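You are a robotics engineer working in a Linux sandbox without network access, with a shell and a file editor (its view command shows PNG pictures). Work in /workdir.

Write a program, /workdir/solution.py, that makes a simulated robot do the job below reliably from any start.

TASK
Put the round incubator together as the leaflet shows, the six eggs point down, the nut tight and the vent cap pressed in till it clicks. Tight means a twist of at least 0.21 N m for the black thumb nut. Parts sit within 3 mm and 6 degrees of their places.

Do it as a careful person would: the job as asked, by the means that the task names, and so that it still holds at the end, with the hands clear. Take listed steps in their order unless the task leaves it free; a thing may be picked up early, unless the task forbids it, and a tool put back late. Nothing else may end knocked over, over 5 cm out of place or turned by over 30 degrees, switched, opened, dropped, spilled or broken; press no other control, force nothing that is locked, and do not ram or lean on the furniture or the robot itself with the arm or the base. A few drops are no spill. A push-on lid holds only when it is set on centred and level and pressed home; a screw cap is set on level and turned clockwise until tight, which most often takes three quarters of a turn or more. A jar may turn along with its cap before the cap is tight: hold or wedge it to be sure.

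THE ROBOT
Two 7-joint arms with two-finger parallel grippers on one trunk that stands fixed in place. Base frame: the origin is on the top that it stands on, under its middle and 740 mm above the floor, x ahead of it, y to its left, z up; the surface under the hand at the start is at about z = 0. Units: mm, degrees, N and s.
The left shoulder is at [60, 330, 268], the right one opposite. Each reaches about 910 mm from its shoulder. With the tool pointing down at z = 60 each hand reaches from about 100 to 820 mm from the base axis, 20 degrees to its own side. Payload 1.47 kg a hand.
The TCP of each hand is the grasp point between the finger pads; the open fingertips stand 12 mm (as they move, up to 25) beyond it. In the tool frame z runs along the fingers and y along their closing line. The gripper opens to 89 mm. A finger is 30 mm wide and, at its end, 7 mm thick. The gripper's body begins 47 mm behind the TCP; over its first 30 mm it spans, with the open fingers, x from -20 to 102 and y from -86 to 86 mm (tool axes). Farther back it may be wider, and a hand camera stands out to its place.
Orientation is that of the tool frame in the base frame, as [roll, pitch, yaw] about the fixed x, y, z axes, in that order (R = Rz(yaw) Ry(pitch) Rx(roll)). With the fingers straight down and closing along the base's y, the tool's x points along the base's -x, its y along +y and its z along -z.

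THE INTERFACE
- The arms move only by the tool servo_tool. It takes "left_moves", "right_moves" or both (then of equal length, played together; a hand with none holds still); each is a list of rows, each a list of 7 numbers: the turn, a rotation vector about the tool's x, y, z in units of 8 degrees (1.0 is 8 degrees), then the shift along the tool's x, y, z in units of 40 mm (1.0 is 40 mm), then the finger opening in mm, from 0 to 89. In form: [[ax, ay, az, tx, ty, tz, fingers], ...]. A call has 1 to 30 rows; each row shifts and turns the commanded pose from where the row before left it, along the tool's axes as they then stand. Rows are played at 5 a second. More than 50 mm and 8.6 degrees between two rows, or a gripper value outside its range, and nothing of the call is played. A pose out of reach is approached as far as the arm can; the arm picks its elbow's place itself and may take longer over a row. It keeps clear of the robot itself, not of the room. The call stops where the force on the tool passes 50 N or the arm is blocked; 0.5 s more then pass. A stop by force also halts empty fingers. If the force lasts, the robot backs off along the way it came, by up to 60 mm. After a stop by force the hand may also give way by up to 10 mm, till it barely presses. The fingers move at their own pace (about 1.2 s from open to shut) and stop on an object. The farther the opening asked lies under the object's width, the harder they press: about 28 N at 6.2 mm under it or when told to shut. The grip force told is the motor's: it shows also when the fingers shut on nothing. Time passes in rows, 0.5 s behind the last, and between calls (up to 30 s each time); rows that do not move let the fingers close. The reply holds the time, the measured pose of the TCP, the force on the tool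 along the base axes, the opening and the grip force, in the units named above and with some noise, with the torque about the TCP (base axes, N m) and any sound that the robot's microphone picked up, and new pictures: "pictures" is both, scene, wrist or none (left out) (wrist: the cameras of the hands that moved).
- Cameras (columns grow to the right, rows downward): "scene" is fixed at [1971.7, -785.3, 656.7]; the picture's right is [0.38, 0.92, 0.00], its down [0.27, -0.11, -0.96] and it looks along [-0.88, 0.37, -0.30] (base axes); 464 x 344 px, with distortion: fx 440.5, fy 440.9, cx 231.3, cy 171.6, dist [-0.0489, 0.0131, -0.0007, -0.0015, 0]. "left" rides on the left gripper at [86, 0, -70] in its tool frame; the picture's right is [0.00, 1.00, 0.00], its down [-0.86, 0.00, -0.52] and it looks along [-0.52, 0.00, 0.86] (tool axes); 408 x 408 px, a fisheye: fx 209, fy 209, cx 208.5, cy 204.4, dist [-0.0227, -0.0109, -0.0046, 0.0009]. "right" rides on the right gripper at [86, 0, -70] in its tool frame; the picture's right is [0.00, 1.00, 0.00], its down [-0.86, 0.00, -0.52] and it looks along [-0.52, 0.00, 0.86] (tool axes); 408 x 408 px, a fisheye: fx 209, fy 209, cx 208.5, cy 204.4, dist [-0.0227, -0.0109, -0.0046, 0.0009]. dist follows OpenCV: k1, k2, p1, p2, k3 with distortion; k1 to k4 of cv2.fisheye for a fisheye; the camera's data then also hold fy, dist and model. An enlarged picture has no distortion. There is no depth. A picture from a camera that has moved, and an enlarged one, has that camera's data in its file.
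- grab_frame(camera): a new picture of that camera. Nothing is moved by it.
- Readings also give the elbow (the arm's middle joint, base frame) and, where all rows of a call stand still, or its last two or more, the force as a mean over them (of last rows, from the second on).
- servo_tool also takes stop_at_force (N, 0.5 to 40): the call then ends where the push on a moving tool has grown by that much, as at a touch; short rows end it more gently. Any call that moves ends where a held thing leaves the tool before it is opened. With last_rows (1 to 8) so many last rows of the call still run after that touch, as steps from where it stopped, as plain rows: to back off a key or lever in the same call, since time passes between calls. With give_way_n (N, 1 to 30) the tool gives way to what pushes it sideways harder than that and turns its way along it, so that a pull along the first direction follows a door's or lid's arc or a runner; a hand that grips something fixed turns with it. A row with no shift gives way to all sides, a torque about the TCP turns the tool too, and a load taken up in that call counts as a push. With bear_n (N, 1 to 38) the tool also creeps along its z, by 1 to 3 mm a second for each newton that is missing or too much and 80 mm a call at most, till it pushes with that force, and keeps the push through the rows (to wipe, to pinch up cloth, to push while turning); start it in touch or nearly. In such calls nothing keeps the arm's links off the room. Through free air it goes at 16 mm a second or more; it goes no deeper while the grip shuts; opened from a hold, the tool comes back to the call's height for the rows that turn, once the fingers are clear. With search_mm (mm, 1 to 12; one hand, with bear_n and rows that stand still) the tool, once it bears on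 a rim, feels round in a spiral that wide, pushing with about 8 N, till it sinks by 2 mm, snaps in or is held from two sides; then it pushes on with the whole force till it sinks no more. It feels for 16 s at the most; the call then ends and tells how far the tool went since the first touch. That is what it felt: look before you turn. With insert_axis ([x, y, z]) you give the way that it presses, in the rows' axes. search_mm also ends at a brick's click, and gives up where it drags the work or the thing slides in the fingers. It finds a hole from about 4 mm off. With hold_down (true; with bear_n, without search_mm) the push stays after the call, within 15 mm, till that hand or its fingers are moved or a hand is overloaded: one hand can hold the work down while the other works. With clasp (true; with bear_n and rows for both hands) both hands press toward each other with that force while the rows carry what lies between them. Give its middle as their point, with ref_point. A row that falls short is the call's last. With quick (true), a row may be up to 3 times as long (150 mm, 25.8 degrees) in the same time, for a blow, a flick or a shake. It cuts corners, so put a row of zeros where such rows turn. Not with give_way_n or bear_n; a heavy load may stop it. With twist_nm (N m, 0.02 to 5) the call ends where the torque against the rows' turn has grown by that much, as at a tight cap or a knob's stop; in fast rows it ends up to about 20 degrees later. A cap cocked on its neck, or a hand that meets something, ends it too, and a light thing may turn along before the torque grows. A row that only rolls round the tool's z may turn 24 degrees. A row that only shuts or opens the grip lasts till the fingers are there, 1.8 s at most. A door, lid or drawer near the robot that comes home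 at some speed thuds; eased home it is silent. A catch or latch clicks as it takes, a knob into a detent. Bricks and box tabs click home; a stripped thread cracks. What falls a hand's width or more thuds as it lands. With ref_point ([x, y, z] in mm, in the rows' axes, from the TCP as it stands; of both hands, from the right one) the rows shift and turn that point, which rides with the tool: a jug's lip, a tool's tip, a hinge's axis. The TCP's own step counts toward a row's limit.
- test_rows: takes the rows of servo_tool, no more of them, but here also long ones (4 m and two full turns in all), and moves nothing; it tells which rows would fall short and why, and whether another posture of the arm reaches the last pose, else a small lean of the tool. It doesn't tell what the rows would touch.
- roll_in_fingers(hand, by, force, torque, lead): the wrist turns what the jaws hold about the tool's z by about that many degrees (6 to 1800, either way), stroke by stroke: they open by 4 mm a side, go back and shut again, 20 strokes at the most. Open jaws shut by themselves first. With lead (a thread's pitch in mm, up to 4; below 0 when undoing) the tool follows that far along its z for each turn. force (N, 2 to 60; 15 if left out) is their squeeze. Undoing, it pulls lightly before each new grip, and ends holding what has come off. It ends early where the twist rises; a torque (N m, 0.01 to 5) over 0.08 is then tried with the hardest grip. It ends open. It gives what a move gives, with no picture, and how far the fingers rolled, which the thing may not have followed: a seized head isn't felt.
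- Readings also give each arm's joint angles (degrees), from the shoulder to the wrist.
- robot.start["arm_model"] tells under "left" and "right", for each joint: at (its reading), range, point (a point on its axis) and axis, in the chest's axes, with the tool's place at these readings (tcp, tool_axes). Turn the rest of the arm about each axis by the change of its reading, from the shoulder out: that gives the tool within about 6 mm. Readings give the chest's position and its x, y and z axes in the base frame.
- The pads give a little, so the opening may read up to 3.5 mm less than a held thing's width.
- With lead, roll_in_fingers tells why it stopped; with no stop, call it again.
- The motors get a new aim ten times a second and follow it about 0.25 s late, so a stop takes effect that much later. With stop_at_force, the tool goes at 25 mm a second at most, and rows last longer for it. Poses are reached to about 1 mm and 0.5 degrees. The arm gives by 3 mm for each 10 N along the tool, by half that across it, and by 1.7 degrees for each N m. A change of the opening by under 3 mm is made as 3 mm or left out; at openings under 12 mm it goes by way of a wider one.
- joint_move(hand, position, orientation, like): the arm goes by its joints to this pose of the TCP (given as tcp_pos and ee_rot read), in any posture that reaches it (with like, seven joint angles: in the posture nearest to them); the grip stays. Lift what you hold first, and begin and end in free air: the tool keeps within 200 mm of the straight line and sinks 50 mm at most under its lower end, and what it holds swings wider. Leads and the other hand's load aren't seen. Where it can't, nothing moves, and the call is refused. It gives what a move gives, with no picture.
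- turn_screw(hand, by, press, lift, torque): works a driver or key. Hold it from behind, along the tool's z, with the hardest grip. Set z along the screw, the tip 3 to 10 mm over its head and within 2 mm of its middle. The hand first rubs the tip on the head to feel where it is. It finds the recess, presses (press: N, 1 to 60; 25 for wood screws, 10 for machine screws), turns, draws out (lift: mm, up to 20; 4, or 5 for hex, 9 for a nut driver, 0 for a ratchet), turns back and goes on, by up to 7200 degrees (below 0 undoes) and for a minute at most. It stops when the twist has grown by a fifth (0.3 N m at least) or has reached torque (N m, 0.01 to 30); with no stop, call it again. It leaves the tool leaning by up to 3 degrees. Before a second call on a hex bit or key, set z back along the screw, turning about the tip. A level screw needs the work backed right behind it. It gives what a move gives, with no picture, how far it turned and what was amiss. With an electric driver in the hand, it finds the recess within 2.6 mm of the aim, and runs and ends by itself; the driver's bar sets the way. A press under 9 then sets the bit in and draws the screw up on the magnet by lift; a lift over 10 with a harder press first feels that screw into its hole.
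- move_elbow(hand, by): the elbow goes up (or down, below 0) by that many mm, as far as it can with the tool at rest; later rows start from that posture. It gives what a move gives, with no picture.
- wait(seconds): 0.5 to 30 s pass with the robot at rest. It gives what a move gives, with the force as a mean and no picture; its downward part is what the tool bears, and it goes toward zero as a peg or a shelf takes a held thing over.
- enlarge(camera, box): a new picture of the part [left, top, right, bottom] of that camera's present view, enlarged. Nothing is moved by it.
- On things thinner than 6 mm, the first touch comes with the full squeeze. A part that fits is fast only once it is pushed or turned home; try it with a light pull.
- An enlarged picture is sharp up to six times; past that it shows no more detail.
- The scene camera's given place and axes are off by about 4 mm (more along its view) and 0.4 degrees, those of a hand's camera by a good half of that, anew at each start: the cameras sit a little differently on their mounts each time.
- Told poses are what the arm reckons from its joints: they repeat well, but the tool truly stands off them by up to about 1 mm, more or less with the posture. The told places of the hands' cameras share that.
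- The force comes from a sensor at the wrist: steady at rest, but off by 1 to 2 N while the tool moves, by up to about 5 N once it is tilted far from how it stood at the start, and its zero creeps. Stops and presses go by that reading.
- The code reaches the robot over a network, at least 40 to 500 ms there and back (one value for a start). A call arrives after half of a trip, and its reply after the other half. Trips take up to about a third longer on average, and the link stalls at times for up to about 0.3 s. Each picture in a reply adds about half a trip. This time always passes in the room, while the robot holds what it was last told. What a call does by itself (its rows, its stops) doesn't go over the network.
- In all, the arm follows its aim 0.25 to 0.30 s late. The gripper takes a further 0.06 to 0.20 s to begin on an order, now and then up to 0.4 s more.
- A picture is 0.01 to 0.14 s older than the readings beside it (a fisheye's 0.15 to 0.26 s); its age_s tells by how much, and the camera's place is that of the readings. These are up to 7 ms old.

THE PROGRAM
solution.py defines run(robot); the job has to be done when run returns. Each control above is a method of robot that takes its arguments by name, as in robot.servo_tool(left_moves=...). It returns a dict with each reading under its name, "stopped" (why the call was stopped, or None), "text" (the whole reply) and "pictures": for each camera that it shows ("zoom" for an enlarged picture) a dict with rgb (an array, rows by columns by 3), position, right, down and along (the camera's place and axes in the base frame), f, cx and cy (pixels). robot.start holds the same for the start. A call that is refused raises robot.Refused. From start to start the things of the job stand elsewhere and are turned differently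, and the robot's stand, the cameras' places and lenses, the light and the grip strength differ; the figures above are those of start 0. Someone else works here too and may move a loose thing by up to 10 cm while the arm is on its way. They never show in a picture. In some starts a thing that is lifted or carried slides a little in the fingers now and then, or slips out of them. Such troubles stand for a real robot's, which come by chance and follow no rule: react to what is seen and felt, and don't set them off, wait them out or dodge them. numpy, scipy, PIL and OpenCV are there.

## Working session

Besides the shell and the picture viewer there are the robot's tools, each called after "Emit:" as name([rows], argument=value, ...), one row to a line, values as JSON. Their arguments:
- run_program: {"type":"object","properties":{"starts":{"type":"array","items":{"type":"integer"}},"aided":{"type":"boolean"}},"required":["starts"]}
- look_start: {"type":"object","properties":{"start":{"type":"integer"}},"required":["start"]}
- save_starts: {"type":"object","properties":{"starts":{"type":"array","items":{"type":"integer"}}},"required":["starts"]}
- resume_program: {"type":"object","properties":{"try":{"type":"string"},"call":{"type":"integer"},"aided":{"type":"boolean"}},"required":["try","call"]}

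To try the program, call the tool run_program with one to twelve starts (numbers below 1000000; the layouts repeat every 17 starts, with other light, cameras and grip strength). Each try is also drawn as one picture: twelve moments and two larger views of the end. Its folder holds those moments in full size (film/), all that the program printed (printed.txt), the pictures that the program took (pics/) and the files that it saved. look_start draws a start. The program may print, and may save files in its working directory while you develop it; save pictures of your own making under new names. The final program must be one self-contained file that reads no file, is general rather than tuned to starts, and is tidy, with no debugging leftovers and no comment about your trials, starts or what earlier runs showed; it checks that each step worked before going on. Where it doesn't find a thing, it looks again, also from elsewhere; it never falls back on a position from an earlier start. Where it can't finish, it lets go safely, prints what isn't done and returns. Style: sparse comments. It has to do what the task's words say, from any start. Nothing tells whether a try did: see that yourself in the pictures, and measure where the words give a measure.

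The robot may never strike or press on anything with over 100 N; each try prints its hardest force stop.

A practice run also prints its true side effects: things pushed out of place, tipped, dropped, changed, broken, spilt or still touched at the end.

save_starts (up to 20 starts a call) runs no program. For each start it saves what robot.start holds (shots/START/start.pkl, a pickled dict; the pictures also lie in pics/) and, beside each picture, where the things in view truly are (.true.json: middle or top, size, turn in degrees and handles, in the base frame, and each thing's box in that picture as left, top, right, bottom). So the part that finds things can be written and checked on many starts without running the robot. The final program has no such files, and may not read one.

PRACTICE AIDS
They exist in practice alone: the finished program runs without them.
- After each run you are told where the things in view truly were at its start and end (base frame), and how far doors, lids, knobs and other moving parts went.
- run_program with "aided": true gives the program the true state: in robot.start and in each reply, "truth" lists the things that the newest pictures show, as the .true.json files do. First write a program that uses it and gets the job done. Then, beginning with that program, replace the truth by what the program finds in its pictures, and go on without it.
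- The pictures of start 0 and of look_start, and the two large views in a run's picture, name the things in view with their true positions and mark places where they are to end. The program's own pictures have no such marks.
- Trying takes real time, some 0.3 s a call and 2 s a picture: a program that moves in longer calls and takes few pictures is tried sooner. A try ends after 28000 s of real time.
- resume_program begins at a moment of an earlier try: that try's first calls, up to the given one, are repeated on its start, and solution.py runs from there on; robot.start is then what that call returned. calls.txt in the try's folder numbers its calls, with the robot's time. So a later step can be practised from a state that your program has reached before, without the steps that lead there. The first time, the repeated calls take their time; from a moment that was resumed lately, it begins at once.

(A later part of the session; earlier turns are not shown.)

```bash
cd /workdir && cat src/40_pictures.py src/45_fitting.py src/50_finding.py
```

```text
# ---------------------------------------------------------------- pictures

WOOD = np.array([0.30, -0.31])      # the table's log(red / green) and log(blue / green) in neutral light


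@dataclass
class Eye:
    """What has been learnt about one camera."""
    mount: np.ndarray = field(default_factory=lambda: np.zeros(6))
    casts: list = field(default_factory=list)


def ramp(value, none, full):
    return np.clip((value - none) / (full - none), 0, 1)


class Lens:
    """Where a camera stands and how it projects."""

    def __init__(self, data, eye, tool):
        self.data, self.eye, self.tool = data, eye, tool
        self.told = pose(np.array([data["right"], data["down"], data["along"]]).T, data["position"])

    def frame(self, mount=None):
        mount = self.eye.mount if mount is None else mount
        return nudged(self.told, (np.reshape(mount, (2, 3)) @ self.tool[:3, :3].T).ravel())

    def project(self, points, mount=None):
        data = self.data
        x, y, z = np.moveaxis(apply(inverse(self.frame(mount)), points), -1, 0)
        off_axis = np.maximum(np.hypot(x, y), 1e-6)
        angle = np.arctan2(off_axis, z)
        if data.get("model") == "fisheye":
            angle = np.minimum(angle, 1.4)
            radius = angle * np.polyval([*data["dist"][::-1], 1], angle ** 2)
        else:
            radius = np.tan(np.minimum(angle, 1.2))
            if data.get("dist") is not None:
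                radius = radius * np.polyval([*data["dist"][1::-1], 1], np.minimum(radius, 1) ** 2)
        scale = radius / off_axis
        return np.stack([data["cx"] + data["f"] * x * scale, data["cy"] + data.get("fy", data["f"]) * y * scale], -1)

    def scale(self, points):
        """Pixels to the millimetre."""
        return self.data["f"] / norm(points - self.told[:3, 3])


class Picture(Lens):
    def __init__(self, data, eye, tool):
        super().__init__(data, eye, tool)
        rgb = data["rgb"].astype(np.float32)
        self.wide = data.get("dist") is not None
        self.image = cv2.GaussianBlur(rgb, (0, 0), 0.8)
        red, green, blue = cv2.split(np.log(cv2.GaussianBlur(rgb, (0, 0), 1.0 if self.wide else 1.8) + 4))
        self.chroma, self.light = np.dstack([red - green, blue - green]), green
        self.clear = np.ones(green.shape, np.uint8)
        if data.get("model") == "fisheye":
            rows, columns = np.indices(green.shape)
            self.clear[np.hypot(columns - data["cx"], rows - data["cy"]) > 218] = 0
        self.shares, self.slopes = {}, {}
        self.blockers = ()          # solids that may stand between the camera and what is looked for

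    def hide(self, points, margin=0):
        """Marks the picture of a convex body as not to be used."""
        ahead = points[apply(inverse(self.told), points)[:, 2] > 5]
        if len(ahead) > 2:
            hull = cv2.convexHull(np.round(self.project(ahead)).astype(np.int32))
            cv2.fillConvexPoly(self.clear, hull, 0)
            cv2.polylines(self.clear, [hull], True, 0, 1 + 2 * int(margin * self.scale(ahead).mean()))

    def hide_balls(self, balls):
        for ball in balls[norm(balls[:, :3] - self.told[:3, 3]) > balls[:, 3] + 5]:
            self.hide(ball[:3] + ball[3] * SPHERE)

    def hide_gripper(self, tool, opening):
        tip, half = fingertip(opening), opening / 2
        for side in (-1, 1):
            for x, y, z in ((15, 7.5, (0, 22, 45)), (8, 13.5, (11, 25, 45))):
                self.hide(apply(tool, list(product((-x, x), (side * half, side * (half + y)), tip - np.array(z)))), 1.2)
        self.hide_balls(placed(gripper_balls(opening), tool)[gripper_balls(opening)[:, 3] > 6])
        self.hide(apply(tool, list(product((0, 22), np.linspace(-42, 42, 7), (-47, -58, -70)))), 1)

    def hide_solids(self, solids):
        for x, y, _, radius, bottom, top, _ in solids:
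            self.hide(np.vstack([polar(radius, np.arange(0, 360, 30), z) + (x, y, 0) for z in (bottom, top)]))

    def without(self, stand):
        """The same picture with the leaflet's stand hidden."""
        other = copy(self)
        other.clear = self.clear.copy()
        across = np.linspace(-STAND_HALF_WIDTH, STAND_HALF_WIDTH, 7)
        for end, sides in product(STAND[1:], zip(across, across[1:])) if stand else ():
            other.hide(apply(stand.pose, [(x, *yz) for x in sides for yz in np.linspace(STAND[0], end, 5)]), 3)
        return other

    def sample(self, image, pixels):
        rows = pixels.astype(np.float32).reshape((-1,) + pixels.shape[-2:])
        values = cv2.remap(image.astype(np.float32, copy=False), rows, None, cv2.INTER_LINEAR)
        return values.reshape(pixels.shape[:-1] + image.shape[2:])

    def edge_strength(self, pixels, normals, colour=None, spread=1):
        """How sharply the picture, or its share of a colour, changes along the normals; 0 where it is hidden."""
        if (colour, spread) not in self.slopes:
            image = self.image if colour is None else 100 * cv2.GaussianBlur(self.share(colour), (0, 0), 1.2)[..., None]
            down, right = np.gradient(image, axis=(0, 1))
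            slopes = np.dstack([(right * right).sum(2), 2 * (right * down).sum(2), (down * down).sum(2)])
            self.slopes[colour, spread] = cv2.blur(slopes, (spread, spread))
        slopes = self.sample(self.slopes[colour, spread] * self.clear[..., None], pixels)
        x, y = normals[..., 0], normals[..., 1]
        return np.sqrt(np.abs(slopes[..., 0] * x * x + slopes[..., 1] * x * y + slopes[..., 2] * y * y))

    def learn_cast(self):
        """Notes how the table's colour comes out in this camera."""
        pixels = self.project(plane((100, -300), (800, 300), 10, 0))
        chroma = self.sample(self.chroma, pixels)[self.sample(self.clear, pixels) > 0]
        wood = chroma[norm(chroma - WOOD) < 0.2]
        if len(wood) > 400:
            self.eye.casts.append(np.median(wood, 0) - WOOD)

    def share(self, colour):
        """How well each pixel fits a colour, from 0 to 1."""
        if colour not in self.shares:
            u, v = np.moveaxis(self.chroma - (np.median(self.eye.casts, 0) if self.eye.casts else 0), -1, 0)
            wood = ramp(u, 0.11, 0.17) * ramp(v, -0.08, -0.15) * ramp(v, -0.6, -0.5) * ramp(u + v, 0.24, 0.16)
            lit = self.light[(wood > 0.5) & (self.clear > 0)]
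            light = self.light - (np.median(lit) if len(lit) > 500 else 4.5)
            neutral = ramp(np.abs(u), 0.18, 0.1) * ramp(np.abs(v + 0.04), 0.26, 0.18)
            self.shares = {name: share.astype(np.float32) for name, share in {
                "wood": wood,
                "table": wood * ramp(u, 0.19, 0.24),
                "ground": np.maximum(wood, ramp(u, -0.04, -0.1) * ramp(v, -0.25, -0.35) * ramp(v - u, 0, -0.1)),
                "blue": ramp(v - 0.3 * u, 0.1, 0.22) * ramp(u, 0, -0.1) * ramp(v, 0.04, 0.12),
                "teal": ramp(u, -0.16, -0.32) * ramp(v, 0.12, 0.04) * ramp(v - u, 0, 0.12),
                "orange": ramp(v, -0.46, -0.62) * ramp(u, 0.2, 0.3),
                "red": ramp(u + v, 0.16, 0.32) * ramp(u, 0.2, 0.3),
                "egg": ramp(u, -0.04, -0.11) * ramp(u, -0.36, -0.28) * ramp(np.abs(v + 0.02), 0.2, 0.13)
                * ramp(light, -0.35, -0.1),
                "black": ramp(u - v, 0.4, 0.2) * ramp(np.abs(u), 0.25, 0.15) * ramp(v, 0.25, 0.15)
                * ramp(light, 0.25, 0),
                "pale": neutral * ramp(light, -0.5, -0.2),
            }.items()}
        return self.shares[colour]


SPHERE = np.vstack([polar(np.cos(e), np.arange(0, 360, 45), np.sin(e)) for e in np.linspace(-1.2, 1.2, 5)])


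def plane(low, high, step, z):
    x, y = np.meshgrid(np.arange(low[0], high[0], step), np.arange(low[1], high[1], step), indexing="ij")
    return np.dstack([x, y, np.full(x.shape, z)]).astype(float)


def disc(radius):
    size = np.arange(-np.ceil(radius), np.ceil(radius) + 1)
    return ramp(np.hypot(*np.meshgrid(size, size)), radius + 0.5, radius - 0.5).astype(np.float32)


def band(inner, outer):
    kernel = disc(outer)
    if inner > 0:
        kernel -= np.pad(disc(inner), (len(kernel) - len(disc(inner))) // 2)
    return kernel / kernel.sum()



# ---------------------------------------------------------------- fitting shapes to edges

def polygon(radius, z):
    """The corners of a round part's section."""
    return polar(radius, np.linspace(0, 360, 32 if radius > 50 else 24, endpoint=False), z)


def rim_marks(radius, z, x, y):
    corners = polygon(radius, z) + (x, y, 0)
    sides, count = np.roll(corners, -1, 0) - corners, 1 + int(radius / 20)
    return np.vstack([np.c_[corners + sides * (i + 0.5) / count, sides] for i in range(count)])


def silhouette(kind, camera, count):
    """Points around a body as it is seen from the camera's place, with their tangents."""
    body = np.vstack([polygon(*section) for section in kind.outline])
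    along, *across = np.linalg.svd([kind.middle - camera])[2]
    flat = (body - camera) @ np.transpose(across) / ((body - camera) @ along)[:, None]
    corners = cv2.convexHull((1000 * flat).astype(np.float32), returnPoints=False).ravel()
    corners = np.r_[corners, corners[0]]
    way = np.r_[0, np.cumsum(norm(np.diff(flat[corners], axis=0)))]
    points, ahead, behind = (
        np.transpose([np.interp((np.arange(count) + lead) / count * way[-1] % way[-1], way, axis)
                      for axis in body[corners].T]) for lead in (0, 0.3, -0.3))
    rays = (points - camera) / norm(points - camera)[:, None]
    return np.c_[points, ahead - behind - rays * ((ahead - behind) * rays).sum(1, keepdims=True)]


def marks_of(thing, picture):
    """The edges that a thing should show in a picture: rows of a point and its tangent, in the thing's frame."""
    if thing.name == "stand":
        return stand_points(15)[1]
    kind, camera = thing.kind, apply(inverse(thing.pose), picture.told[:3, 3])
    marks = [silhouette(kind, camera, 64 if kind.radius < 50 else 120)] if kind.outline else []
    marks = np.vstack(marks + [rim_marks(*rim) for rim in kind.rims if camera[2] > rim[1]] + [np.empty((0, 6))])
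    rays = (camera - marks[:, :3]) / norm(camera - marks[:, :3])[:, None]
    along = marks[:, None, :3] + rays[:, None] * np.cumsum(np.linspace(2.5, 7, 22))[:, None]
    seen = np.ones(len(marks), bool)
    if kind.turns:
        seen &= solid_distances(np.array(kind.solids), along).min((1, 2)) > -1
    if len(picture.blockers):
        seen &= solid_distances(picture.blockers, apply(thing.pose, along)).min((1, 2)) > 0.5
    return marks[seen] if seen.any() else marks[:1]


def drawn(marks, poses, lens):
    """Where marks fall in a picture, and their normals there."""
    pixels = lens.project(apply(poses, marks[:, :3]))
    tangents = lens.project(apply(poses, marks[:, :3] + 0.01 * marks[:, 3:])) - pixels
    return pixels, tangents[..., ::-1] * (1, -1) / np.maximum(norm(tangents), 1e-9)[..., None]


def around(start, reach, step, turns=(0,), axes=np.eye(4)):
    """Poses shifted about in the plane of the first two axes, and turned about the third."""
    span = step * np.arange(-(reach // step), reach // step + 1)
    shifts = np.array(list(product(span, span))) @ axes[:3, :2].T
    poses = np.repeat([nudged(start, np.r_[0, 0, 0, angle * axes[:3, 2]]) for angle in turns], len(shifts), 0)
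    poses[:, :3, 3] += np.tile(shifts, (len(turns), 1))
    return poses


def search(thing, pictures, reach, step, turns=(0,), axes=np.eye(4), colour=None):
    """Gives a thing the pose around its present one that lies best on the pictures' edges."""
    poses, score = around(thing.pose, reach, step, turns, axes), 0
    for picture in pictures:
        spread = 1 + 2 * int(step * picture.scale(thing.middle) / 2)
        strength = picture.edge_strength(*drawn(marks_of(thing, picture), poses, picture), colour, spread)
        score = score + (strength / (strength + 10)).mean(1)
    thing.pose = poses[np.argmax(score)]


def nearest_edges(picture, pixels, normals, reach, colour):
    """How far along each normal the edge lies, and whether there is one."""
    offsets = np.arange(-np.ceil(reach) - 1, np.ceil(reach) + 1.1, 0.5)
    along = pixels[:, None] + normals[:, None] * offsets[:, None]
    profile = cv2.GaussianBlur(picture.edge_strength(along, normals[:, None], colour), (5, 1), 1.2)
    before, here, after = profile[:, :-2], profile[:, 1:-1], profile[:, 2:]
    peaks = here * (here >= before) * (here > after) * np.exp(-(offsets[1:-1] / reach) ** 2)
    best = np.arange(len(pixels)), np.argmax(peaks, 1)
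    fine = 0.25 * (before - after)[best] / np.minimum((before - 2 * here + after)[best], -1e-6)
    clear = picture.sample(picture.clear, along).min(1) > 0.5
    return offsets[1:-1][best[1]] + fine, clear & (peaks[best] > 0) & (here[best] > 3), clear


def freedoms(x=0.0, y=0.0, z=0.0, roll=0.0, pitch=0.0, yaw=0.0, axes=np.eye(4), pivot=(0, 0, 0)):
    """The ways in which a pose may change, each as large as is usual; the pivot is given from its origin."""
    sizes = np.diag([x, y, z, roll, pitch, yaw])
    changes = sizes[sizes.any(1)] @ np.kron(np.eye(2), axes[:3, :3].T)
    changes[:, :3] += np.cross(pivot, np.radians(changes[:, 3:]))
    return changes


def tumbling(thing, shifted, tilted):
    """The freedoms of a thing that may lie any way."""
    return freedoms(shifted, shifted, shifted, tilted, tilted, 3 * bool(thing.kind.turns), thing.pose,
                    thing.middle - thing.pose[:3, 3])


def fit(thing, pictures, freedom, reaches=(2.5, 1.5, 1.0, 0.7), colour=None, calibrate=False):
    """Moves a thing, and with calibrate the camera on its mount, onto the edges; gives the share that it meets."""
    mounting = freedoms(2.5, 2.5, 2.5, 0.3, 0.3, 0.3)
    start, count = thing.pose, len(freedom)
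    values = np.zeros(count + 6 * calibrate)
    if calibrate:
        values[count:] = pictures[0].eye.mount / np.diag(mounting)

    def misses(values):
        moved = nudged(start, values[:count] @ freedom)
        mount = values[count:] @ mounting if calibrate else None
        return np.concatenate([((picture.project(apply(moved, points), mount) - edges) * normals).sum(1)
                               for picture, points, edges, normals in matches])

    for reach in reaches:
        matches, widths, expected = [], [], 0
        for picture in pictures:
            marks = marks_of(thing, picture)
            pixels, normals = drawn(marks, thing.pose, picture)
            width = max(1.5, reach * picture.scale(thing.pose[:3, 3]))
            offsets, found, clear = nearest_edges(picture, pixels, normals, width, colour)
            if found.any():
                matches.append((picture, marks[found, :3], (pixels + normals * offsets[:, None])[found], normals[found]))
                widths += [width] * found.sum()
            expected += clear.sum()
        if len(widths) < 12:
            return 0.0
        widths, miss = np.array(widths), misses(values)
        slopes = np.transpose([(misses(values + 0.01 * unit) - miss) / 0.01 for unit in np.eye(len(values))])
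        change = np.zeros(len(values))
        for _ in range(8):
            weights = 0.3 / (0.15 + (0.3 * widths) ** 2 * (0.3 + ((miss + slopes @ change) / (0.3 * widths)) ** 2))
            change = -np.linalg.solve(slopes.T * weights @ slopes + np.eye(len(values)), slopes.T * weights @ miss + values)
        values = values + change
        thing.pose = nudged(start, values[:count] @ freedom)
        if calibrate:
            pictures[0].eye.mount = values[count:] @ mounting
    return float(np.exp(-(misses(values) / (0.6 * widths)) ** 2).sum() / max(expected, 30))


# ---------------------------------------------------------------- finding things

class Table:
    """Where the table top reaches, and where it has been seen bare."""
    STEP = 5

    def __init__(self, pictures):
        self.grid = plane((-300, -1000), (1400, 1000), self.STEP, 0)
        views = sum(p.sample(p.share("table") * p.clear, p.project(self.grid)) > 0.6 for p in pictures)
        bare = cv2.morphologyEx(np.uint8(views >= 2), cv2.MORPH_OPEN, np.ones((7, 7)))
        _, patches, sizes, _ = cv2.connectedComponentsWithStats(bare)
        if len(sizes) < 2:
            raise Trouble("the table is not in sight")
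        top = np.zeros_like(bare)
        cv2.fillConvexPoly(top, cv2.convexHull(cv2.findNonZero(np.uint8(patches == 1 + np.argmax(sizes[1:, 4])))), 1)
        self.bare = views >= 1
        self.inside = self.STEP * cv2.distanceTransform(top, cv2.DIST_L2, 5)

    def depth(self, points):
        """How far inside the edge the points lie."""
        cells = np.round((points[..., :2] - self.grid[0, 0, :2]) / self.STEP).astype(int)
        cells = np.clip(cells, 0, np.array(self.inside.shape) - 1)
        return self.inside[cells[..., 0], cells[..., 1]]


def stand_points(spacing):
    """Points on the stand's board and foot, and rows of a point and its tangent along their edges."""
    across = np.linspace(-STAND_HALF_WIDTH, STAND_HALF_WIDTH, round(420 / spacing) + 1)
    faces, edges = [], []
    for end in STAND[1:]:
        side = np.linspace(STAND[0], end, round(norm(end - STAND[0]) / spacing) + 1)
        along = np.r_[0, end - STAND[0]] / norm(end - STAND[0])
        faces += [(x, *yz) for x in across for yz in side]
        edges += [(x, *yz, *along) for x in across[[0, -1]] for yz in side[1:-1]]
        edges += [(x, *yz, 1, 0, 0) for x in across[1:-1] for yz in side[[0, -1]]]
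    return np.array(faces), np.array(edges)


def find_stand(pictures, table):
    """The leaflet's stand: it is pale, has long straight edges, and no ground shows through it."""
    step, rim, brush = 3 * table.STEP, 20, np.ones((5, 5))
    cells = np.array([table.grid[::3, ::3] + (0, 0, z) for z in range(0, 330, step)])
    through = pale = border = 0
    for picture in pictures:
        ground, sheet = (cv2.morphologyEx(np.uint8(picture.share(colour) * picture.clear > 0.5), cv2.MORPH_OPEN, brush)
                         for colour in ("ground", "pale"))
        off_edge = cv2.distanceTransform(1 - (cv2.dilate(ground, brush) & cv2.dilate(sheet, brush)), cv2.DIST_L2, 3)
        pixels, scale = picture.project(cells), picture.scale(cells)
        through = through + (picture.sample(cv2.distanceTransform(ground, cv2.DIST_L2, 3), pixels) > 12 * scale)
        pale = pale + picture.sample(sheet, pixels)
        border = border + (picture.sample(99 - off_edge, pixels) > 99 - 8 * scale)
    solid = np.float32(np.minimum(pale, 3) / 6 - np.minimum(through, 2))
    border = np.float32(np.minimum(border, 5) / 5 * (through == 0))
    places = cells[0, rim:-rim, rim:-rim]
    beyond = table.depth(places) < 20

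    def gathered(volume, points):
        steps = np.clip(np.round(points / step).astype(int), (-rim, -rim, 0), (rim, rim, len(volume) - 1))
        return sum(volume[z, rim + x:, rim + y:][:len(places), :places.shape[1]] for x, y, z in steps) / len(steps)

    faces, edges = stand_points(50)
    guesses = []
    for roll, heading in product((0, 10, -10, 60, 75, 90, 120, -99), range(0, 360, 6)):
        turned = turn(z=heading) @ turn(x=roll)
        turned[2, 3] = -apply(turned, faces)[:, 2].min()
        score = gathered(solid, apply(turned, faces)) + gathered(border, apply(turned, edges[:, :3])) - 9 * beyond
        place = places[np.unravel_index(np.argmax(score), score.shape)]
        guesses.append((score.max() - abs(roll) / 1000, Thing("stand", shift(*place) @ turned)))

    def refined(guess):
        score, stand = guess
        fit(stand, pictures, freedoms(15, 15, 3, 3, 2, 4), (20, 14, 10, 7), "ground")
        met = fit(stand, pictures, freedoms(5, 5, 2, 2, 2, 2), (6, 5), "ground")
        return met + 0.3 * score - tilt_of(stand.pose) / 2000

    score, stand = max(sorted(guesses, key=lambda guess: -guess[0])[:6], key=refined)
    return stand if score > 0.45 else None


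def find_holder(pictures, table, others):
    """The egg holder: a pale plate with six wells."""
    pale = sum(p.sample(p.share("pale") * p.clear, p.project(table.grid + (0, 0, 10))) for p in pictures)
    covered = np.float32(np.minimum(pale, 3) / 3 * (table.inside > 0) - table.bare)
    for other in others:
        covered[norm(table.grid - other.pose[:3, 3]) < other.kind.radius] = 0
    best = (0.3, None)
    for heading in range(0, 180, 5):
        local = apply(turn(z=-heading), plane((-120, -120), (121, 121), table.STEP, 0))
        plate = np.float32((np.abs(local[..., :2]) < (98, 64)).all(-1))
        score = cv2.filter2D(covered, -1, plate / plate.sum())
        if score.max() > best[0]:
            place = table.grid[np.unravel_index(np.argmax(score), score.shape)]
            best = score.max(), Thing("holder", shift(*place) @ turn(z=heading))
    if best[1]:
        search(best[1], pictures, 12, 3, (-6, -3, 0, 3, 6))
        fit(best[1], pictures, freedoms(4, 4, yaw=3), (3, 2))
    return best[1]


def spots(name, pictures, table, others, centre=(490, 0, 0), reach=760, count=4):
    """The likeliest places where a kind of thing stands beside the others, as (score, position), best first."""
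    kind = KINDS[name]
    step = 2.0 if reach < 200 and kind.radius < 50 else 4.0
    height = {"carousel": 14, "dome": 90}.get(name, kind.middle[2])
    grid = plane(np.subtract(centre, reach), np.add(centre, reach), step, centre[2] + height)
    core = band(17 * (name == "dome") / step, (1 if kind.radius > 23 else 0.8) * kind.radius / step)
    halo = band((kind.radius + 6) / step, (kind.radius + 16) / step)
    hits, bare = [], []
    for picture in pictures:
        pixels = picture.project(grid)
        clear = picture.sample(picture.clear, pixels)
        colour, wood = (picture.sample(picture.share(colour), pixels) * clear for colour in (kind.colour, "wood"))
        beside = clear - wood if name == "nut" else colour
        hits.append(cv2.filter2D(colour, -1, core) / np.maximum(cv2.filter2D(clear, -1, core), 0.7)
                    - cv2.filter2D(beside, -1, halo) / np.maximum(cv2.filter2D(clear, -1, halo), 0.3) / 2)
        bare.append(cv2.filter2D(wood, -1, core))
    best = min(3, (len(pictures) + 1) // 2)
    score = np.sort(hits, 0)[-best:].mean(0) - np.sort(bare, 0)[-best:].mean(0) - 9 * (table.depth(grid) == 0)
    for other in others:
        if other.name != "holder" or name != "egg":
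            for x, y, _, radius, *_ in solids_of(other):
                score[np.hypot(grid[..., 0] - x, grid[..., 1] - y) < radius + kind.radius - 12] = -9
    found = []
    for _ in range(count):
        cell = np.unravel_index(np.argmax(score), score.shape)
        found.append((float(score[cell]), np.r_[grid[cell][:2], centre[2]]))
        score[norm(grid - grid[cell]) < 1.6 * kind.radius] = -9
    return found


def best_views(thing, pictures, count=5):
    def worth(picture):
        pixels = picture.project(thing.middle + thing.kind.radius * SPHERE)
        return picture.sample(picture.clear, pixels).mean() ** 2 * picture.scale(thing.middle)
    return sorted(pictures, key=worth)[-count:]


def match(thing, pictures, reach=9, turned=False):
    """Fits a thing that is about where it is thought to be, at its known height; gives the share of its edges that are met."""
    pictures, kind, level = best_views(thing, pictures), thing.kind, thing.pose[2, 3]
    if turned and kind.turns:
        search(thing, pictures, 40, 4, colour=kind.colour)
        search(thing, pictures, reach, 3, np.arange(-180 / kind.turns, 180 / kind.turns, 3))
    yaw = 3 * bool(kind.turns)
    search(thing, pictures, reach, 3, colour=kind.colour)
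    fit(thing, pictures, freedoms(4, 4, yaw=yaw), (5, 3), kind.colour)
    search(thing, pictures, 6.5, np.clip(2 / pictures[-1].scale(thing.middle), 0.8, 3))
    met = fit(thing, pictures, freedoms(4, 4, 0.6, yaw=yaw))
    thing.pose = upward(thing.pose, level - thing.pose[2, 3])
    if turned and thing.name == "base":
        def panel(base):
            points = apply(base, [(110, y, 40) for y in (-20, 0, 20)])
            return sum(p.sample(p.share("teal"), p.project(points)).sum() for p in pictures)
        thing.pose = max((thing.pose @ turn(z=angle) for angle in (0, 120, 240)), key=panel)
    return met


def best_of(thing, starts, judge):
    """Gives a thing the best pose that is reached from one of the starts, without spinning it about its axis."""
    trials = [Thing(thing.name, start) for start in starts]
    met, best = max(((judge(trial), trial.pose) for trial in trials), key=lambda pair: pair[0])
    thing.pose = best if thing.kind.turns else best @ turn(z=bearing((inverse(best) @ thing.pose)[:, 0]))
    return met


def match_on_table(thing, pictures):
    """Finds out whether a thing stands or lies, and where exactly."""
    kind, (x, y, _), pictures = thing.kind, thing.middle, best_views(thing, pictures)
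    side = turn(y=84 if thing.name == "egg" else 90) @ shift(*-kind.middle)
    lying = [shift(x, y, kind.radius) @ turn(z=angle) @ side for angle in range(0, 360, 45)]

    def judge(trial):
        met = match(trial, pictures)
        if tilt_of(trial.pose) < 45:
            return met
        turning = freedoms(2, 2, yaw=20, pivot=trial.middle - trial.pose[:3, 3])
        return fit(trial, pictures, turning, (4, 3, 2, 1.5, 1, 0.7)) - 0.06

    upright = Thing(thing.name, shift(x, y) @ turn(z=bearing(thing.pose[:, 0])))
    sure = kind.radius > 23 or (match(copy(upright), pictures) > 0.8 and not pictures[-1].wide)
    return best_of(thing, [upright.pose] + ([] if sure else lying), judge)


def match_in_well(thing, pictures):
    """Finds out where an egg stands in the holder, and how it leans."""
    pictures = best_views(thing, pictures)

    def judge(trial):
        match(trial, pictures)
        return fit(trial, pictures, freedoms(2, 2, 0.5, 7, 7, pivot=trial.kind.middle), (3, 2.5, 2, 1.5, 1, 0.7, 0.7))

    return best_of(thing, [shift(*thing.middle[:2], 4)], judge)


def match_any_way(thing, pictures):
    """Finds out from several sides how a thing lies whose middle is about known."""
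    kind, pictures = thing.kind, best_views(thing, pictures)
    tilts = (45, 90, 135) if kind.radius < 23 else (10,)

    def judge(trial):
        if kind.turns:
            search(trial, pictures, 12, 4, np.arange(0, 360 / kind.turns, 5), trial.pose)
        fit(trial, pictures, tumbling(trial, 4, 10), (7, 5, 3), kind.colour)
        return fit(trial, pictures, tumbling(trial, 3, 8), (3, 2.5, 2, 1.5, 1, 0.7)) - tilt_of(trial.pose) / 3000

    return best_of(thing, [shift(*thing.middle) @ turn(z=heading) @ turn(y=tilt) @ shift(*-kind.middle)
                           for tilt, heading in [(0, 0), *product(tilts, range(0, 360, 45))]], judge)
```

Emit:
run_program(starts=[3,4,8,10,11,12,13,14,15,16], aided=true)

```text
start 3: the program ran to its end; ended at 766 s after 391 calls; force stops 0; side effects: none; picture: runs/031_start3/film.png
truly, at the start (base frame, mm): round incubator base middle [430.0, 53.0, 46.0], turned -180.0 degrees; water pot middle [610.0, 189.0, 13.0], turned 73.0 degrees; water pot middle [825.0, 29.0, 13.0], turned -91.0 degrees; water pot middle [756.0, 196.0, 13.0], turned -143.0 degrees; egg carousel middle [649.0, 7.0, 17.0], turned -177.0 degrees; hatching egg middle [318.0, 234.0, 27.0], turned 72.0 degrees; hatching egg middle [415.0, 214.0, 27.0], turned 38.0 degrees; hatching egg middle [226.0, 311.0, 27.0], turned -21.0 degrees; hatching egg middle [367.0, -99.0, 27.0], turned -168.0 degrees; hatching egg middle [247.0, 216.0, 27.0], turned 28.0 degrees; hatching egg middle [50.0, 98.0, 27.0], turned -168.0 degrees; clear dome middle [210.0, -90.0, 48.0], turned -180.0 degrees; black thumb nut middle [786.0, -63.0, 9.0], turned 159.0 degrees; vent cap middle [469.0, -155.0, 13.0], turned 9.0 degrees; leaflet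 middle [404.0, -305.0, 133.0], turned -178.0 degrees; hatching egg holder middle [195.0, 100.0, 13.0], turned 180.0 degrees
truly, at the end (base frame, mm): round incubator base middle [429.0, 52.0, 46.0], turned 178.0 degrees; egg carousel middle [429.0, 44.0, 59.0], turned 179.0 degrees; hatching egg middle [459.0, 94.0, 73.0], turned 100.0 degrees; hatching egg middle [401.0, 95.0, 73.0], turned 22.0 degrees; hatching egg middle [578.0, 16.0, 27.0], turned -42.0 degrees; hatching egg middle [399.0, -5.0, 73.0], turned -153.0 degrees; hatching egg middle [487.0, 42.0, 73.0], turned 27.0 degrees; hatching egg middle [371.0, 46.0, 73.0], turned -4.0 degrees; clear dome middle [210.0, -90.0, 48.0], turned -180.0 degrees; black thumb nut middle [429.0, 44.0, 85.0], turned 166.0 degrees; vent cap middle [469.0, -155.0, 13.0], turned 9.0 degrees; leaflet middle [404.0, -305.0, 133.0], turned -178.0 degrees
[0.   0.5  0.38 0.29 0.22 0.07]
the egg is not where it was expected
the left hand did not get through: out of reach
no way onward with the egg was found
the left hand did not get through: out of reach
the left hand did not get through: out of reach
the left hand did not get through: out of reach
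the left hand did not get through: out of reach
the left hand did not get through: out of reach
the left hand did not get through: out of reach
the left hand did not get through: out of reach
the left hand did not get through: out of reach
the left hand did not get through: out of reach
the left hand did not get through: out of reach
the left hand did not get through: out of reach
the left hand did not get through: out of reach
the left hand did not get through: out of reach
the left hand did not get through: out of reach
the left hand did not get through: out of reach
the left hand did not get through: out of reach
the left hand did not get through: out of reach
the left hand did not get through: out of reach
the left hand did not get through: out of reach
the left hand did not get through: out of reach
the left hand did not get through: out of reach
the left hand did not get through: out of reach
the left hand did not get through: out of reach
the left hand did not get through: out of reach
the left hand did not get through: out of reach
the left hand did not get through: out of reach
the left hand did not get through: out of reach
the left hand did not get through: out of reach
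Not done: put the eggs in; put the dome on; put the cap in; press the cap home

start 4: the program ran to its end; ended at 746 s after 399 calls; force stops 0; side effects: none; picture: runs/031_start4/film.png
truly, at the start (base frame, mm): round incubator base middle [430.0, 53.0, 46.0], turned -180.0 degrees; water pot middle [456.0, 252.0, 13.0], turned 32.0 degrees; water pot middle [797.0, 97.0, 13.0], turned -179.0 degrees; water pot middle [871.0, 164.0, 13.0], turned -24.0 degrees; egg carousel middle [657.0, -79.0, 17.0], turned 175.0 degrees; hatching egg middle [429.0, -134.0, 27.0], turned 58.0 degrees; hatching egg middle [215.0, 322.0, 27.0], turned 36.0 degrees; hatching egg middle [129.0, 67.0, 31.0], turned 180.0 degrees; hatching egg middle [378.0, 215.0, 27.0], turned -148.0 degrees; hatching egg middle [356.0, 300.0, 27.0], turned 61.0 degrees; hatching egg middle [55.0, 91.0, 27.0], turned -169.0 degrees; clear dome middle [210.0, -98.0, 48.0], turned -174.0 degrees; black thumb nut middle [659.0, 75.0, 9.0], turned -3.0 degrees; vent cap middle [598.0, 79.0, 13.0], turned -73.0 degrees; leaflet middle [430.0, -319.0, 133.0], turned -180.0 degrees; hatching egg holder middle [195.0, 100.0, 13.0], turned 180.0 degrees
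truly, at the end (base frame, mm): round incubator base middle [430.0, 53.0, 46.0], turned 180.0 degrees; egg carousel middle [429.0, 45.0, 59.0], turned 179.0 degrees; hatching egg middle [400.0, -4.0, 73.0], turned 72.0 degrees; hatching egg middle [372.0, 45.0, 73.0], turned -68.0 degrees; hatching egg middle [458.0, -5.0, 73.0], turned -135.0 degrees; hatching egg middle [401.0, 95.0, 73.0], turned -164.0 degrees; hatching egg middle [459.0, 95.0, 73.0], turned 76.0 degrees; hatching egg middle [488.0, 44.0, 73.0], turned 71.0 degrees; clear dome middle [430.0, 46.0, 96.0], turned 171.0 degrees; black thumb nut middle [430.0, 45.0, 85.0], turned -27.0 degrees; vent cap middle [430.0, 46.0, 146.0], turned -74.0 degrees; leaflet middle [430.0, -319.0, 133.0], turned -180.0 degrees
[0.   0.52 0.26 0.18 0.13 0.1  0.33]
The incubator is put together.

start 8: the program ran to its end; ended at 330 s after 176 calls; force stops 0; side effects: none; picture: runs/031_start8/film.png
truly, at the start (base frame, mm): round incubator base middle [410.0, 20.0, 46.0], turned 86.0 degrees; water pot middle [12.0, -164.0, 13.0], turned 162.0 degrees; water pot middle [231.0, -306.0, 13.0], turned -97.0 degrees; water pot middle [322.0, -151.0, 13.0], turned 56.0 degrees; egg carousel middle [165.0, -74.0, 17.0], turned -2.0 degrees; hatching egg middle [476.0, -328.0, 27.0], turned 84.0 degrees; hatching egg middle [592.0, -292.0, 27.0], turned -116.0 degrees; hatching egg middle [702.0, -244.0, 27.0], turned -74.0 degrees; hatching egg middle [465.0, -152.0, 27.0], turned 20.0 degrees; hatching egg middle [392.0, -158.0, 27.0], turned -15.0 degrees; hatching egg middle [829.0, -134.0, 27.0], turned -122.0 degrees; clear dome middle [662.0, 84.0, 48.0], turned -4.0 degrees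; black thumb nut middle [69.0, 196.0, 9.0], turned -127.0 degrees; vent cap middle [43.0, -236.0, 13.0], turned 63.0 degrees; leaflet middle [452.0, 305.0, 133.0], turned -1.0 degrees; hatching egg holder middle [655.0, -100.0, 13.0], turned 0.0 degrees
truly, at the end (base frame, mm): round incubator base middle [410.0, 20.0, 46.0], turned 86.0 degrees; water pot middle [454.0, 16.0, 27.0], turned -100.0 degrees; water pot middle [373.0, -23.0, 27.0], turned 66.0 degrees; egg carousel middle [403.0, 21.0, 59.0], turned -35.0 degrees; hatching egg middle [476.0, -328.0, 27.0], turned 84.0 degrees; hatching egg middle [592.0, -292.0, 27.0], turned -116.0 degrees; hatching egg middle [702.0, -244.0, 27.0], turned -74.0 degrees; hatching egg middle [465.0, -152.0, 27.0], turned 20.0 degrees; hatching egg middle [392.0, -158.0, 27.0], turned -15.0 degrees; hatching egg middle [829.0, -134.0, 27.0], turned -122.0 degrees; clear dome middle [662.0, 84.0, 48.0], turned -4.0 degrees; black thumb nut middle [69.0, 196.0, 9.0], turned -127.0 degrees; vent cap middle [43.0, -236.0, 13.0], turned 63.0 degrees; leaflet middle [452.0, 305.0, 133.0], turned -1.0 degrees
the right arm cannot go the planned way
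the right arm cannot go the planned way
the right arm cannot go the planned way
the right arm cannot go the planned way
joint_move was refused: it found no way there; nothing moved
joint_move was refused: it found no way there; nothing moved
the right arm cannot go the planned way
the right arm cannot go the planned way
joint_move was refused: it found no way there; nothing moved
the right arm cannot go the planned way
Not done: put the nut on; tighten the nut; put the eggs in; put the dome on; put the cap in; press the cap home

start 10: the program ran to its end; ended at 929 s after 419 calls; force stops 0; side effects: none; picture: runs/031_start10/film.png
truly, at the start (base frame, mm): round incubator base middle [494.0, 57.0, 46.0], turned -180.0 degrees; water pot middle [585.0, 341.0, 13.0], turned 142.0 degrees; water pot middle [678.0, 210.0, 13.0], turned -119.0 degrees; water pot middle [710.0, 123.0, 13.0], turned 155.0 degrees; egg carousel middle [733.0, -67.0, 17.0], turned 178.0 degrees; hatching egg middle [586.0, 209.0, 27.0], turned -140.0 degrees; hatching egg middle [467.0, -131.0, 27.0], turned 6.0 degrees; hatching egg middle [234.0, 210.0, 27.0], turned 147.0 degrees; hatching egg middle [330.0, 119.0, 31.0], turned -180.0 degrees; hatching egg middle [461.0, 255.0, 27.0], turned -176.0 degrees; hatching egg middle [144.0, 211.0, 27.0], turned -160.0 degrees; clear dome middle [247.0, -89.0, 48.0], turned 180.0 degrees; black thumb nut middle [885.0, 92.0, 9.0], turned 53.0 degrees; vent cap middle [848.0, 216.0, 13.0], turned -41.0 degrees; hatching egg holder middle [265.0, 86.0, 13.0], turned -180.0 degrees; leaflet middle [464.0, -316.0, 133.0], turned -180.0 degrees
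truly, at the end (base frame, mm): round incubator base middle [494.0, 57.0, 46.0], turned 177.0 degrees; egg carousel middle [493.0, 50.0, 59.0], turned 177.0 degrees; hatching egg middle [525.0, 98.0, 73.0], turned -113.0 degrees; hatching egg middle [461.0, 1.0, 73.0], turned 64.0 degrees; hatching egg middle [467.0, 101.0, 73.0], turned -144.0 degrees; hatching egg middle [435.0, 53.0, 73.0], turned 175.0 degrees; hatching egg middle [552.0, 46.0, 73.0], turned 166.0 degrees; hatching egg middle [519.0, -2.0, 73.0], turned 120.0 degrees; clear dome middle [494.0, 49.0, 96.0], turned 177.0 degrees; black thumb nut middle [493.0, 50.0, 85.0], turned 27.0 degrees; vent cap middle [494.0, 49.0, 146.0], turned -63.0 degrees; leaflet middle [464.0, -316.0, 133.0], turned -180.0 degrees
[0.   0.33 0.14 0.12 0.05 0.18 0.36]
The incubator is put together.

start 11: the program ran to its end; ended at 992 s after 464 calls; force stops 0; side effects: none; picture: runs/031_start11/film.png
truly, at the start (base frame, mm): round incubator base middle [480.0, 100.0, 46.0], turned -92.0 degrees; water pot middle [631.0, 203.0, 13.0], turned 6.0 degrees; water pot middle [831.0, 216.0, 13.0], turned -22.0 degrees; water pot middle [904.0, 186.0, 13.0], turned -32.0 degrees; egg carousel middle [704.0, 8.0, 17.0], turned -179.0 degrees; hatching egg middle [311.0, 67.0, 31.0], turned -180.0 degrees; hatching egg middle [180.0, 215.0, 27.0], turned -109.0 degrees; hatching egg middle [179.0, 67.0, 31.0], turned -180.0 degrees; hatching egg middle [302.0, 290.0, 27.0], turned -85.0 degrees; hatching egg middle [486.0, -60.0, 27.0], turned -29.0 degrees; hatching egg middle [92.0, 207.0, 27.0], turned -53.0 degrees; clear dome middle [233.0, -80.0, 48.0], turned -180.0 degrees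; black thumb nut middle [677.0, 273.0, 9.0], turned -83.0 degrees; vent cap middle [866.0, 22.0, 13.0], turned -37.0 degrees; hatching egg holder middle [245.0, 100.0, 13.0], turned -180.0 degrees
truly, at the end (base frame, mm): round incubator base middle [480.0, 100.0, 46.0], turned -93.0 degrees; egg carousel middle [488.0, 100.0, 59.0], turned -153.0 degrees; hatching egg middle [439.0, 131.0, 73.0], turned -168.0 degrees; hatching egg middle [491.0, 158.0, 73.0], turned -57.0 degrees; hatching egg middle [437.0, 73.0, 73.0], turned -168.0 degrees; hatching egg middle [540.0, 126.0, 73.0], turned -92.0 degrees; hatching egg middle [485.0, 41.0, 73.0], turned -32.0 degrees; hatching egg middle [537.0, 68.0, 73.0], turned -102.0 degrees; clear dome middle [487.0, 100.0, 96.0], turned 178.0 degrees; black thumb nut middle [488.0, 100.0, 85.0], turned -124.0 degrees; vent cap middle [487.0, 100.0, 146.0], turned -55.0 degrees
[0.   0.36 0.52 0.42 0.29 0.21]
the right arm cannot go the planned way
the right arm cannot go the planned way
the right arm cannot go the planned way
the right arm cannot go the planned way
the right arm cannot go the planned way
the right arm cannot go the planned way
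joint_move was refused: it found no way there; nothing moved
the right arm cannot go the planned way
the right arm cannot go the planned way
the right arm cannot go the planned way
joint_move was refused: it found no way there; nothing moved
the right arm cannot go the planned way
the right arm cannot go the planned way
the fingers did not get around the cap
the right hand did not get through: stopped in row 9 (right hand): the arm was blocked; the commanded pose is now the measured one
The incubator is put together.

start 12: the program ran to its end; ended at 1223 s after 448 calls; force stops 0; side effects: none; picture: runs/031_start12/film.png
truly, at the start (base frame, mm): round incubator base middle [480.0, 53.0, 46.0], turned -180.0 degrees; water pot middle [713.0, 205.0, 13.0], turned -124.0 degrees; water pot middle [844.0, 64.0, 13.0], turned -106.0 degrees; water pot middle [912.0, 165.0, 13.0], turned -39.0 degrees; egg carousel middle [687.0, -21.0, 17.0], turned 91.0 degrees; hatching egg middle [394.0, 226.0, 27.0], turned -177.0 degrees; hatching egg middle [417.0, -132.0, 27.0], turned -41.0 degrees; hatching egg middle [150.0, 68.0, 31.0], turned 174.0 degrees; hatching egg middle [469.0, 219.0, 27.0], turned -76.0 degrees; hatching egg middle [500.0, -136.0, 27.0], turned -101.0 degrees; hatching egg middle [301.0, 267.0, 21.0], turned 97.0 degrees; clear dome middle [260.0, -90.0, 48.0], turned -180.0 degrees; black thumb nut middle [681.0, 310.0, 9.0], turned -74.0 degrees; vent cap middle [802.0, -194.0, 13.0], turned -138.0 degrees; leaflet middle [472.0, -308.0, 133.0], turned -178.0 degrees; hatching egg holder middle [219.0, 95.0, 13.0], turned 174.0 degrees
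truly, at the end (base frame, mm): round incubator base middle [476.0, 63.0, 46.0], turned 152.0 degrees; water pot middle [501.0, 12.0, 27.0], turned -162.0 degrees; water pot middle [496.0, 102.0, 27.0], turned 166.0 degrees; egg carousel middle [473.0, 57.0, 59.0], turned 92.0 degrees; hatching egg middle [394.0, 226.0, 27.0], turned -177.0 degrees; hatching egg middle [417.0, -132.0, 27.0], turned -41.0 degrees; hatching egg middle [150.0, 68.0, 31.0], turned 174.0 degrees; hatching egg middle [469.0, 219.0, 27.0], turned -76.0 degrees; hatching egg middle [500.0, -136.0, 27.0], turned -101.0 degrees; hatching egg middle [301.0, 267.0, 21.0], turned 97.0 degrees; clear dome middle [260.0, -90.0, 48.0], turned -180.0 degrees; black thumb nut middle [473.0, 56.0, 85.0], turned -158.0 degrees; vent cap middle [802.0, -194.0, 13.0], turned -138.0 degrees; leaflet middle [472.0, -308.0, 133.0], turned -178.0 degrees
the nut did not go in
the nut does not run down
the nut does not run down
the nut does not run down
Not done: tighten the nut; put the eggs in; put the dome on; put the cap in; press the cap home

start 13: the program ran to its end; ended at 996 s after 472 calls; force stops 0; side effects: none; picture: runs/031_start13/film.png
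truly, at the start (base frame, mm): round incubator base middle [488.0, 37.0, 46.0], turned -178.0 degrees; water pot middle [590.0, -132.0, 13.0], turned 56.0 degrees; water pot middle [725.0, 252.0, 13.0], turned 106.0 degrees; water pot middle [864.0, -9.0, 13.0], turned 85.0 degrees; egg carousel middle [730.0, 61.0, 17.0], turned -172.0 degrees; hatching egg middle [589.0, 260.0, 27.0], turned 60.0 degrees; hatching egg middle [258.0, 73.0, 31.0], turned -178.0 degrees; hatching egg middle [110.0, 105.0, 27.0], turned 54.0 degrees; hatching egg middle [304.0, 232.0, 27.0], turned 57.0 degrees; hatching egg middle [432.0, 262.0, 27.0], turned 56.0 degrees; hatching egg middle [274.0, 321.0, 27.0], turned 1.0 degrees; clear dome middle [257.0, -82.0, 48.0], turned 176.0 degrees; black thumb nut middle [745.0, -102.0, 9.0], turned 85.0 degrees; vent cap middle [859.0, 219.0, 13.0], turned -20.0 degrees; leaflet middle [505.0, -313.0, 133.0], turned 179.0 degrees; hatching egg holder middle [257.0, 106.0, 13.0], turned -178.0 degrees
truly, at the end (base frame, mm): round incubator base middle [487.0, 37.0, 46.0], turned -178.0 degrees; water pot middle [444.0, 1.0, 27.0], turned 74.0 degrees; water pot middle [534.0, 5.0, 27.0], turned 78.0 degrees; water pot middle [486.0, 81.0, 27.0], turned 133.0 degrees; egg carousel middle [488.0, 29.0, 59.0], turned -178.0 degrees; hatching egg middle [547.0, 30.0, 73.0], turned 31.0 degrees; hatching egg middle [430.0, 27.0, 73.0], turned -156.0 degrees; hatching egg middle [519.0, -21.0, 73.0], turned 146.0 degrees; hatching egg middle [461.0, -23.0, 73.0], turned 0.0 degrees; hatching egg middle [516.0, 80.0, 73.0], turned 89.0 degrees; hatching egg middle [458.0, 78.0, 73.0], turned 53.0 degrees; clear dome middle [488.0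, 30.0, 96.0], turned 179.0 degrees; black thumb nut middle [488.0, 29.0, 85.0], turned 82.0 degrees; vent cap middle [488.0, 30.0, 146.0], turned -33.0 degrees; leaflet middle [504.0, -319.0, 133.0], turned -180.0 degrees
the fingers did not get around the pot
the base is not where it was expected
[0.   0.34 0.35 0.27 0.28 0.31]
The incubator is put together.

start 14: the program ran to its end; ended at 315 s after 205 calls; force stops 0; side effects: none; picture: runs/031_start14/film.png
truly, at the start (base frame, mm): round incubator base middle [434.0, -70.0, 46.0], turned 5.0 degrees; water pot middle [491.0, 131.0, 13.0], turned -173.0 degrees; water pot middle [599.0, 183.0, 13.0], turned -166.0 degrees; water pot middle [616.0, 275.0, 13.0], turned 119.0 degrees; egg carousel middle [656.0, -2.0, 17.0], turned 175.0 degrees; hatching egg middle [268.0, 65.0, 31.0], turned -178.0 degrees; hatching egg middle [41.0, 211.0, 27.0], turned 174.0 degrees; hatching egg middle [374.0, 202.0, 27.0], turned -66.0 degrees; hatching egg middle [274.0, 318.0, 27.0], turned -12.0 degrees; hatching egg middle [287.0, 253.0, 27.0], turned 0.0 degrees; hatching egg middle [134.0, 127.0, 31.0], turned -178.0 degrees; clear dome middle [183.0, -95.0, 48.0], turned 176.0 degrees; black thumb nut middle [785.0, -102.0, 9.0], turned -121.0 degrees; vent cap middle [857.0, 108.0, 13.0], turned -104.0 degrees; leaflet middle [430.0, -319.0, 133.0], turned -180.0 degrees; hatching egg holder middle [201.0, 96.0, 13.0], turned -178.0 degrees
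truly, at the end (base frame, mm): round incubator base middle [434.0, -70.0, 46.0], turned 5.0 degrees; water pot middle [491.0, 131.0, 13.0], turned -173.0 degrees; water pot middle [599.0, 183.0, 13.0], turned -166.0 degrees; water pot middle [616.0, 275.0, 13.0], turned 119.0 degrees; egg carousel middle [656.0, -2.0, 17.0], turned 175.0 degrees; hatching egg middle [268.0, 65.0, 31.0], turned -178.0 degrees; hatching egg middle [41.0, 211.0, 27.0], turned 174.0 degrees; hatching egg middle [374.0, 202.0, 27.0], turned -66.0 degrees; hatching egg middle [274.0, 318.0, 27.0], turned -12.0 degrees; hatching egg middle [287.0, 253.0, 27.0], turned 0.0 degrees; hatching egg middle [134.0, 127.0, 31.0], turned -178.0 degrees; clear dome middle [183.0, -95.0, 48.0], turned 176.0 degrees; black thumb nut middle [785.0, -102.0, 9.0], turned -121.0 degrees; vent cap middle [857.0, 108.0, 13.0], turned -104.0 degrees; leaflet middle [430.0, -319.0, 133.0], turned -180.0 degrees
the base is not where it was seen
the base is not where it was seen
the base is not where it was seen
Not done: find the base; put the pots in; put the carousel on; put the nut on; tighten the nut; put the eggs in; put the dome on; put the cap in; press the cap home

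start 15: the simulator could not run this start; take another

start 16: the program ran to its end; ended at 950 s after 544 calls; force stops 0; side effects: none; picture: runs/031_start16/film.png
truly, at the start (base frame, mm): round incubator base middle [330.0, -193.0, 46.0], turned -45.0 degrees; water pot middle [156.0, -253.0, 13.0], turned -33.0 degrees; water pot middle [376.0, -25.0, 13.0], turned -66.0 degrees; water pot middle [120.0, 198.0, 13.0], turned -36.0 degrees; egg carousel middle [233.0, 57.0, 17.0], turned -66.0 degrees; hatching egg middle [480.0, -59.0, 27.0], turned 146.0 degrees; hatching egg middle [618.0, -511.0, 27.0], turned -119.0 degrees; hatching egg middle [247.0, -384.0, 27.0], turned 120.0 degrees; hatching egg middle [403.0, -604.0, 27.0], turned -24.0 degrees; hatching egg middle [491.0, -149.0, 27.0], turned 43.0 degrees; hatching egg middle [341.0, -445.0, 27.0], turned 24.0 degrees; clear dome middle [587.0, -247.0, 48.0], turned -45.0 degrees; black thumb nut middle [114.0, -108.0, 9.0], turned 79.0 degrees; vent cap middle [35.0, -176.0, 13.0], turned -62.0 degrees; leaflet middle [589.0, 47.0, 133.0], turned -44.0 degrees; hatching egg holder middle [463.0, -392.0, 13.0], turned -45.0 degrees
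truly, at the end (base frame, mm): round incubator base middle [313.0, -230.0, 46.0], turned -106.0 degrees; water pot middle [270.0, -217.0, 27.0], turned -79.0 degrees; water pot middle [359.0, -196.0, 27.0], turned -81.0 degrees; water pot middle [333.0, -281.0, 27.0], turned 99.0 degrees; egg carousel middle [321.0, -232.0, 59.0], turned -166.0 degrees; hatching egg middle [337.0, -176.0, 73.0], turned -140.0 degrees; hatching egg middle [281.0, -190.0, 73.0], turned -76.0 degrees; hatching egg middle [264.0, -246.0, 73.0], turned 149.0 degrees; hatching egg middle [306.0, -288.0, 73.0], turned 18.0 degrees; hatching egg middle [377.0, -217.0, 73.0], turned 72.0 degrees; hatching egg middle [362.0, -274.0, 73.0], turned -36.0 degrees; clear dome middle [322.0, -232.0, 96.0], turned -46.0 degrees; black thumb nut middle [321.0, -232.0, 85.0], turned -56.0 degrees; vent cap middle [322.0, -232.0, 146.0], turned -64.0 degrees; hatching egg holder middle [463.0, -392.0, 13.0], turned -45.0 degrees
the base is not where it was seen
the left arm cannot go the planned way
the pot did not go in
[ 0.   -0.01  0.    0.   -0.01  0.   -0.01 -0.01  0.   -0.01 -0.01 -0.01]
[0.   0.15 0.06 0.32 0.25 0.39]
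The incubator is put together.
```

```bash
cd /workdir && grep -n -E '!!|PLAN|calibrate|stock' runs/031_start14/log.txt | cut -c1-420 | head -30; echo; grep -n -B25 -A12 -m1 '!! go' runs/031_start3/log.txt | cut -c1-230
```

```text
1:  56.9 #41 stock [('base', [433.0, -61.0], 0), ('carousel', [657.0, -1.0], 0), ('dome', [184.0, -93.0], 0), ('holder', [200.0, 98.0], 0), ('pot', [492.0, 131.0], 0), ('pot', [612.0, 274.0], 0), ('pot', [602.0, 182.0], 0), ('cap', [857.0, 110.0], 0), ('nut', [785.0, -100.0], 0), ('egg', [375.0, 201.0], 0), ('egg', [275.0, 317.0], 0), ('egg', [288.0, 252.0], 0), ('egg', [42.0, 209.0], 0), ('egg', [268.0, 65.0], 0), (
2:  82.8 #54 calibrate right 0.78 [-0.63  0.32 -0.19  0.06 -0.01 -0.08] [431.9 -61.7  -0. ] tilt 0.0 yaw -84.7
3: 106.4 #69 !! calibrate the base is not where it was seen
4: 159.9 #108 stock [('base', [432.0, -61.0], 0), ('carousel', [656.0, -0.0], 0), ('dome', [183.0, -93.0], 0), ('holder', [199.0, 98.0], 0), ('pot', [612.0, 273.0], 0), ('pot', [492.0, 131.0], 0), ('pot', [602.0, 182.0], 0), ('cap', [856.0, 109.0], 0), ('nut', [784.0, -100.0], 0), ('egg', [375.0, 201.0], 0), ('egg', [288.0, 251.0], 0), ('egg', [276.0, 317.0], 0), ('egg', [43.0, 208.0], 0), ('egg', [135.0, 126.0], 0),
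5: 185.3 #121 calibrate right 0.77 [-0.81  0.25 -0.22  0.03  0.06 -0.07] [431.9 -61.8  -0.1] tilt 0.0 yaw -84.8
6: 208.9 #136 !! calibrate the base is not where it was seen
7: 259.2 #175 stock [('base', [432.0, -61.0], 0), ('carousel', [657.0, -1.0], 0), ('dome', [183.0, -94.0], 0), ('holder', [200.0, 98.0], 0), ('pot', [492.0, 131.0], 0), ('pot', [613.0, 273.0], 0), ('pot', [602.0, 182.0], 0), ('cap', [856.0, 109.0], 0), ('nut', [785.0, -100.0], 0), ('egg', [375.0, 201.0], 0), ('egg', [276.0, 317.0], 0), ('egg', [288.0, 252.0], 0), ('egg', [43.0, 209.0], 0), ('egg', [266.0, 66.0], 0), 
8: 284.2 #188 calibrate right 0.78 [-0.72  0.19 -0.23  0.04  0.02  0.  ] [431.7 -61.7  -0. ] tilt 0.0 yaw -84.8
9: 307.8 #203 !! calibrate the base is not where it was seen
```

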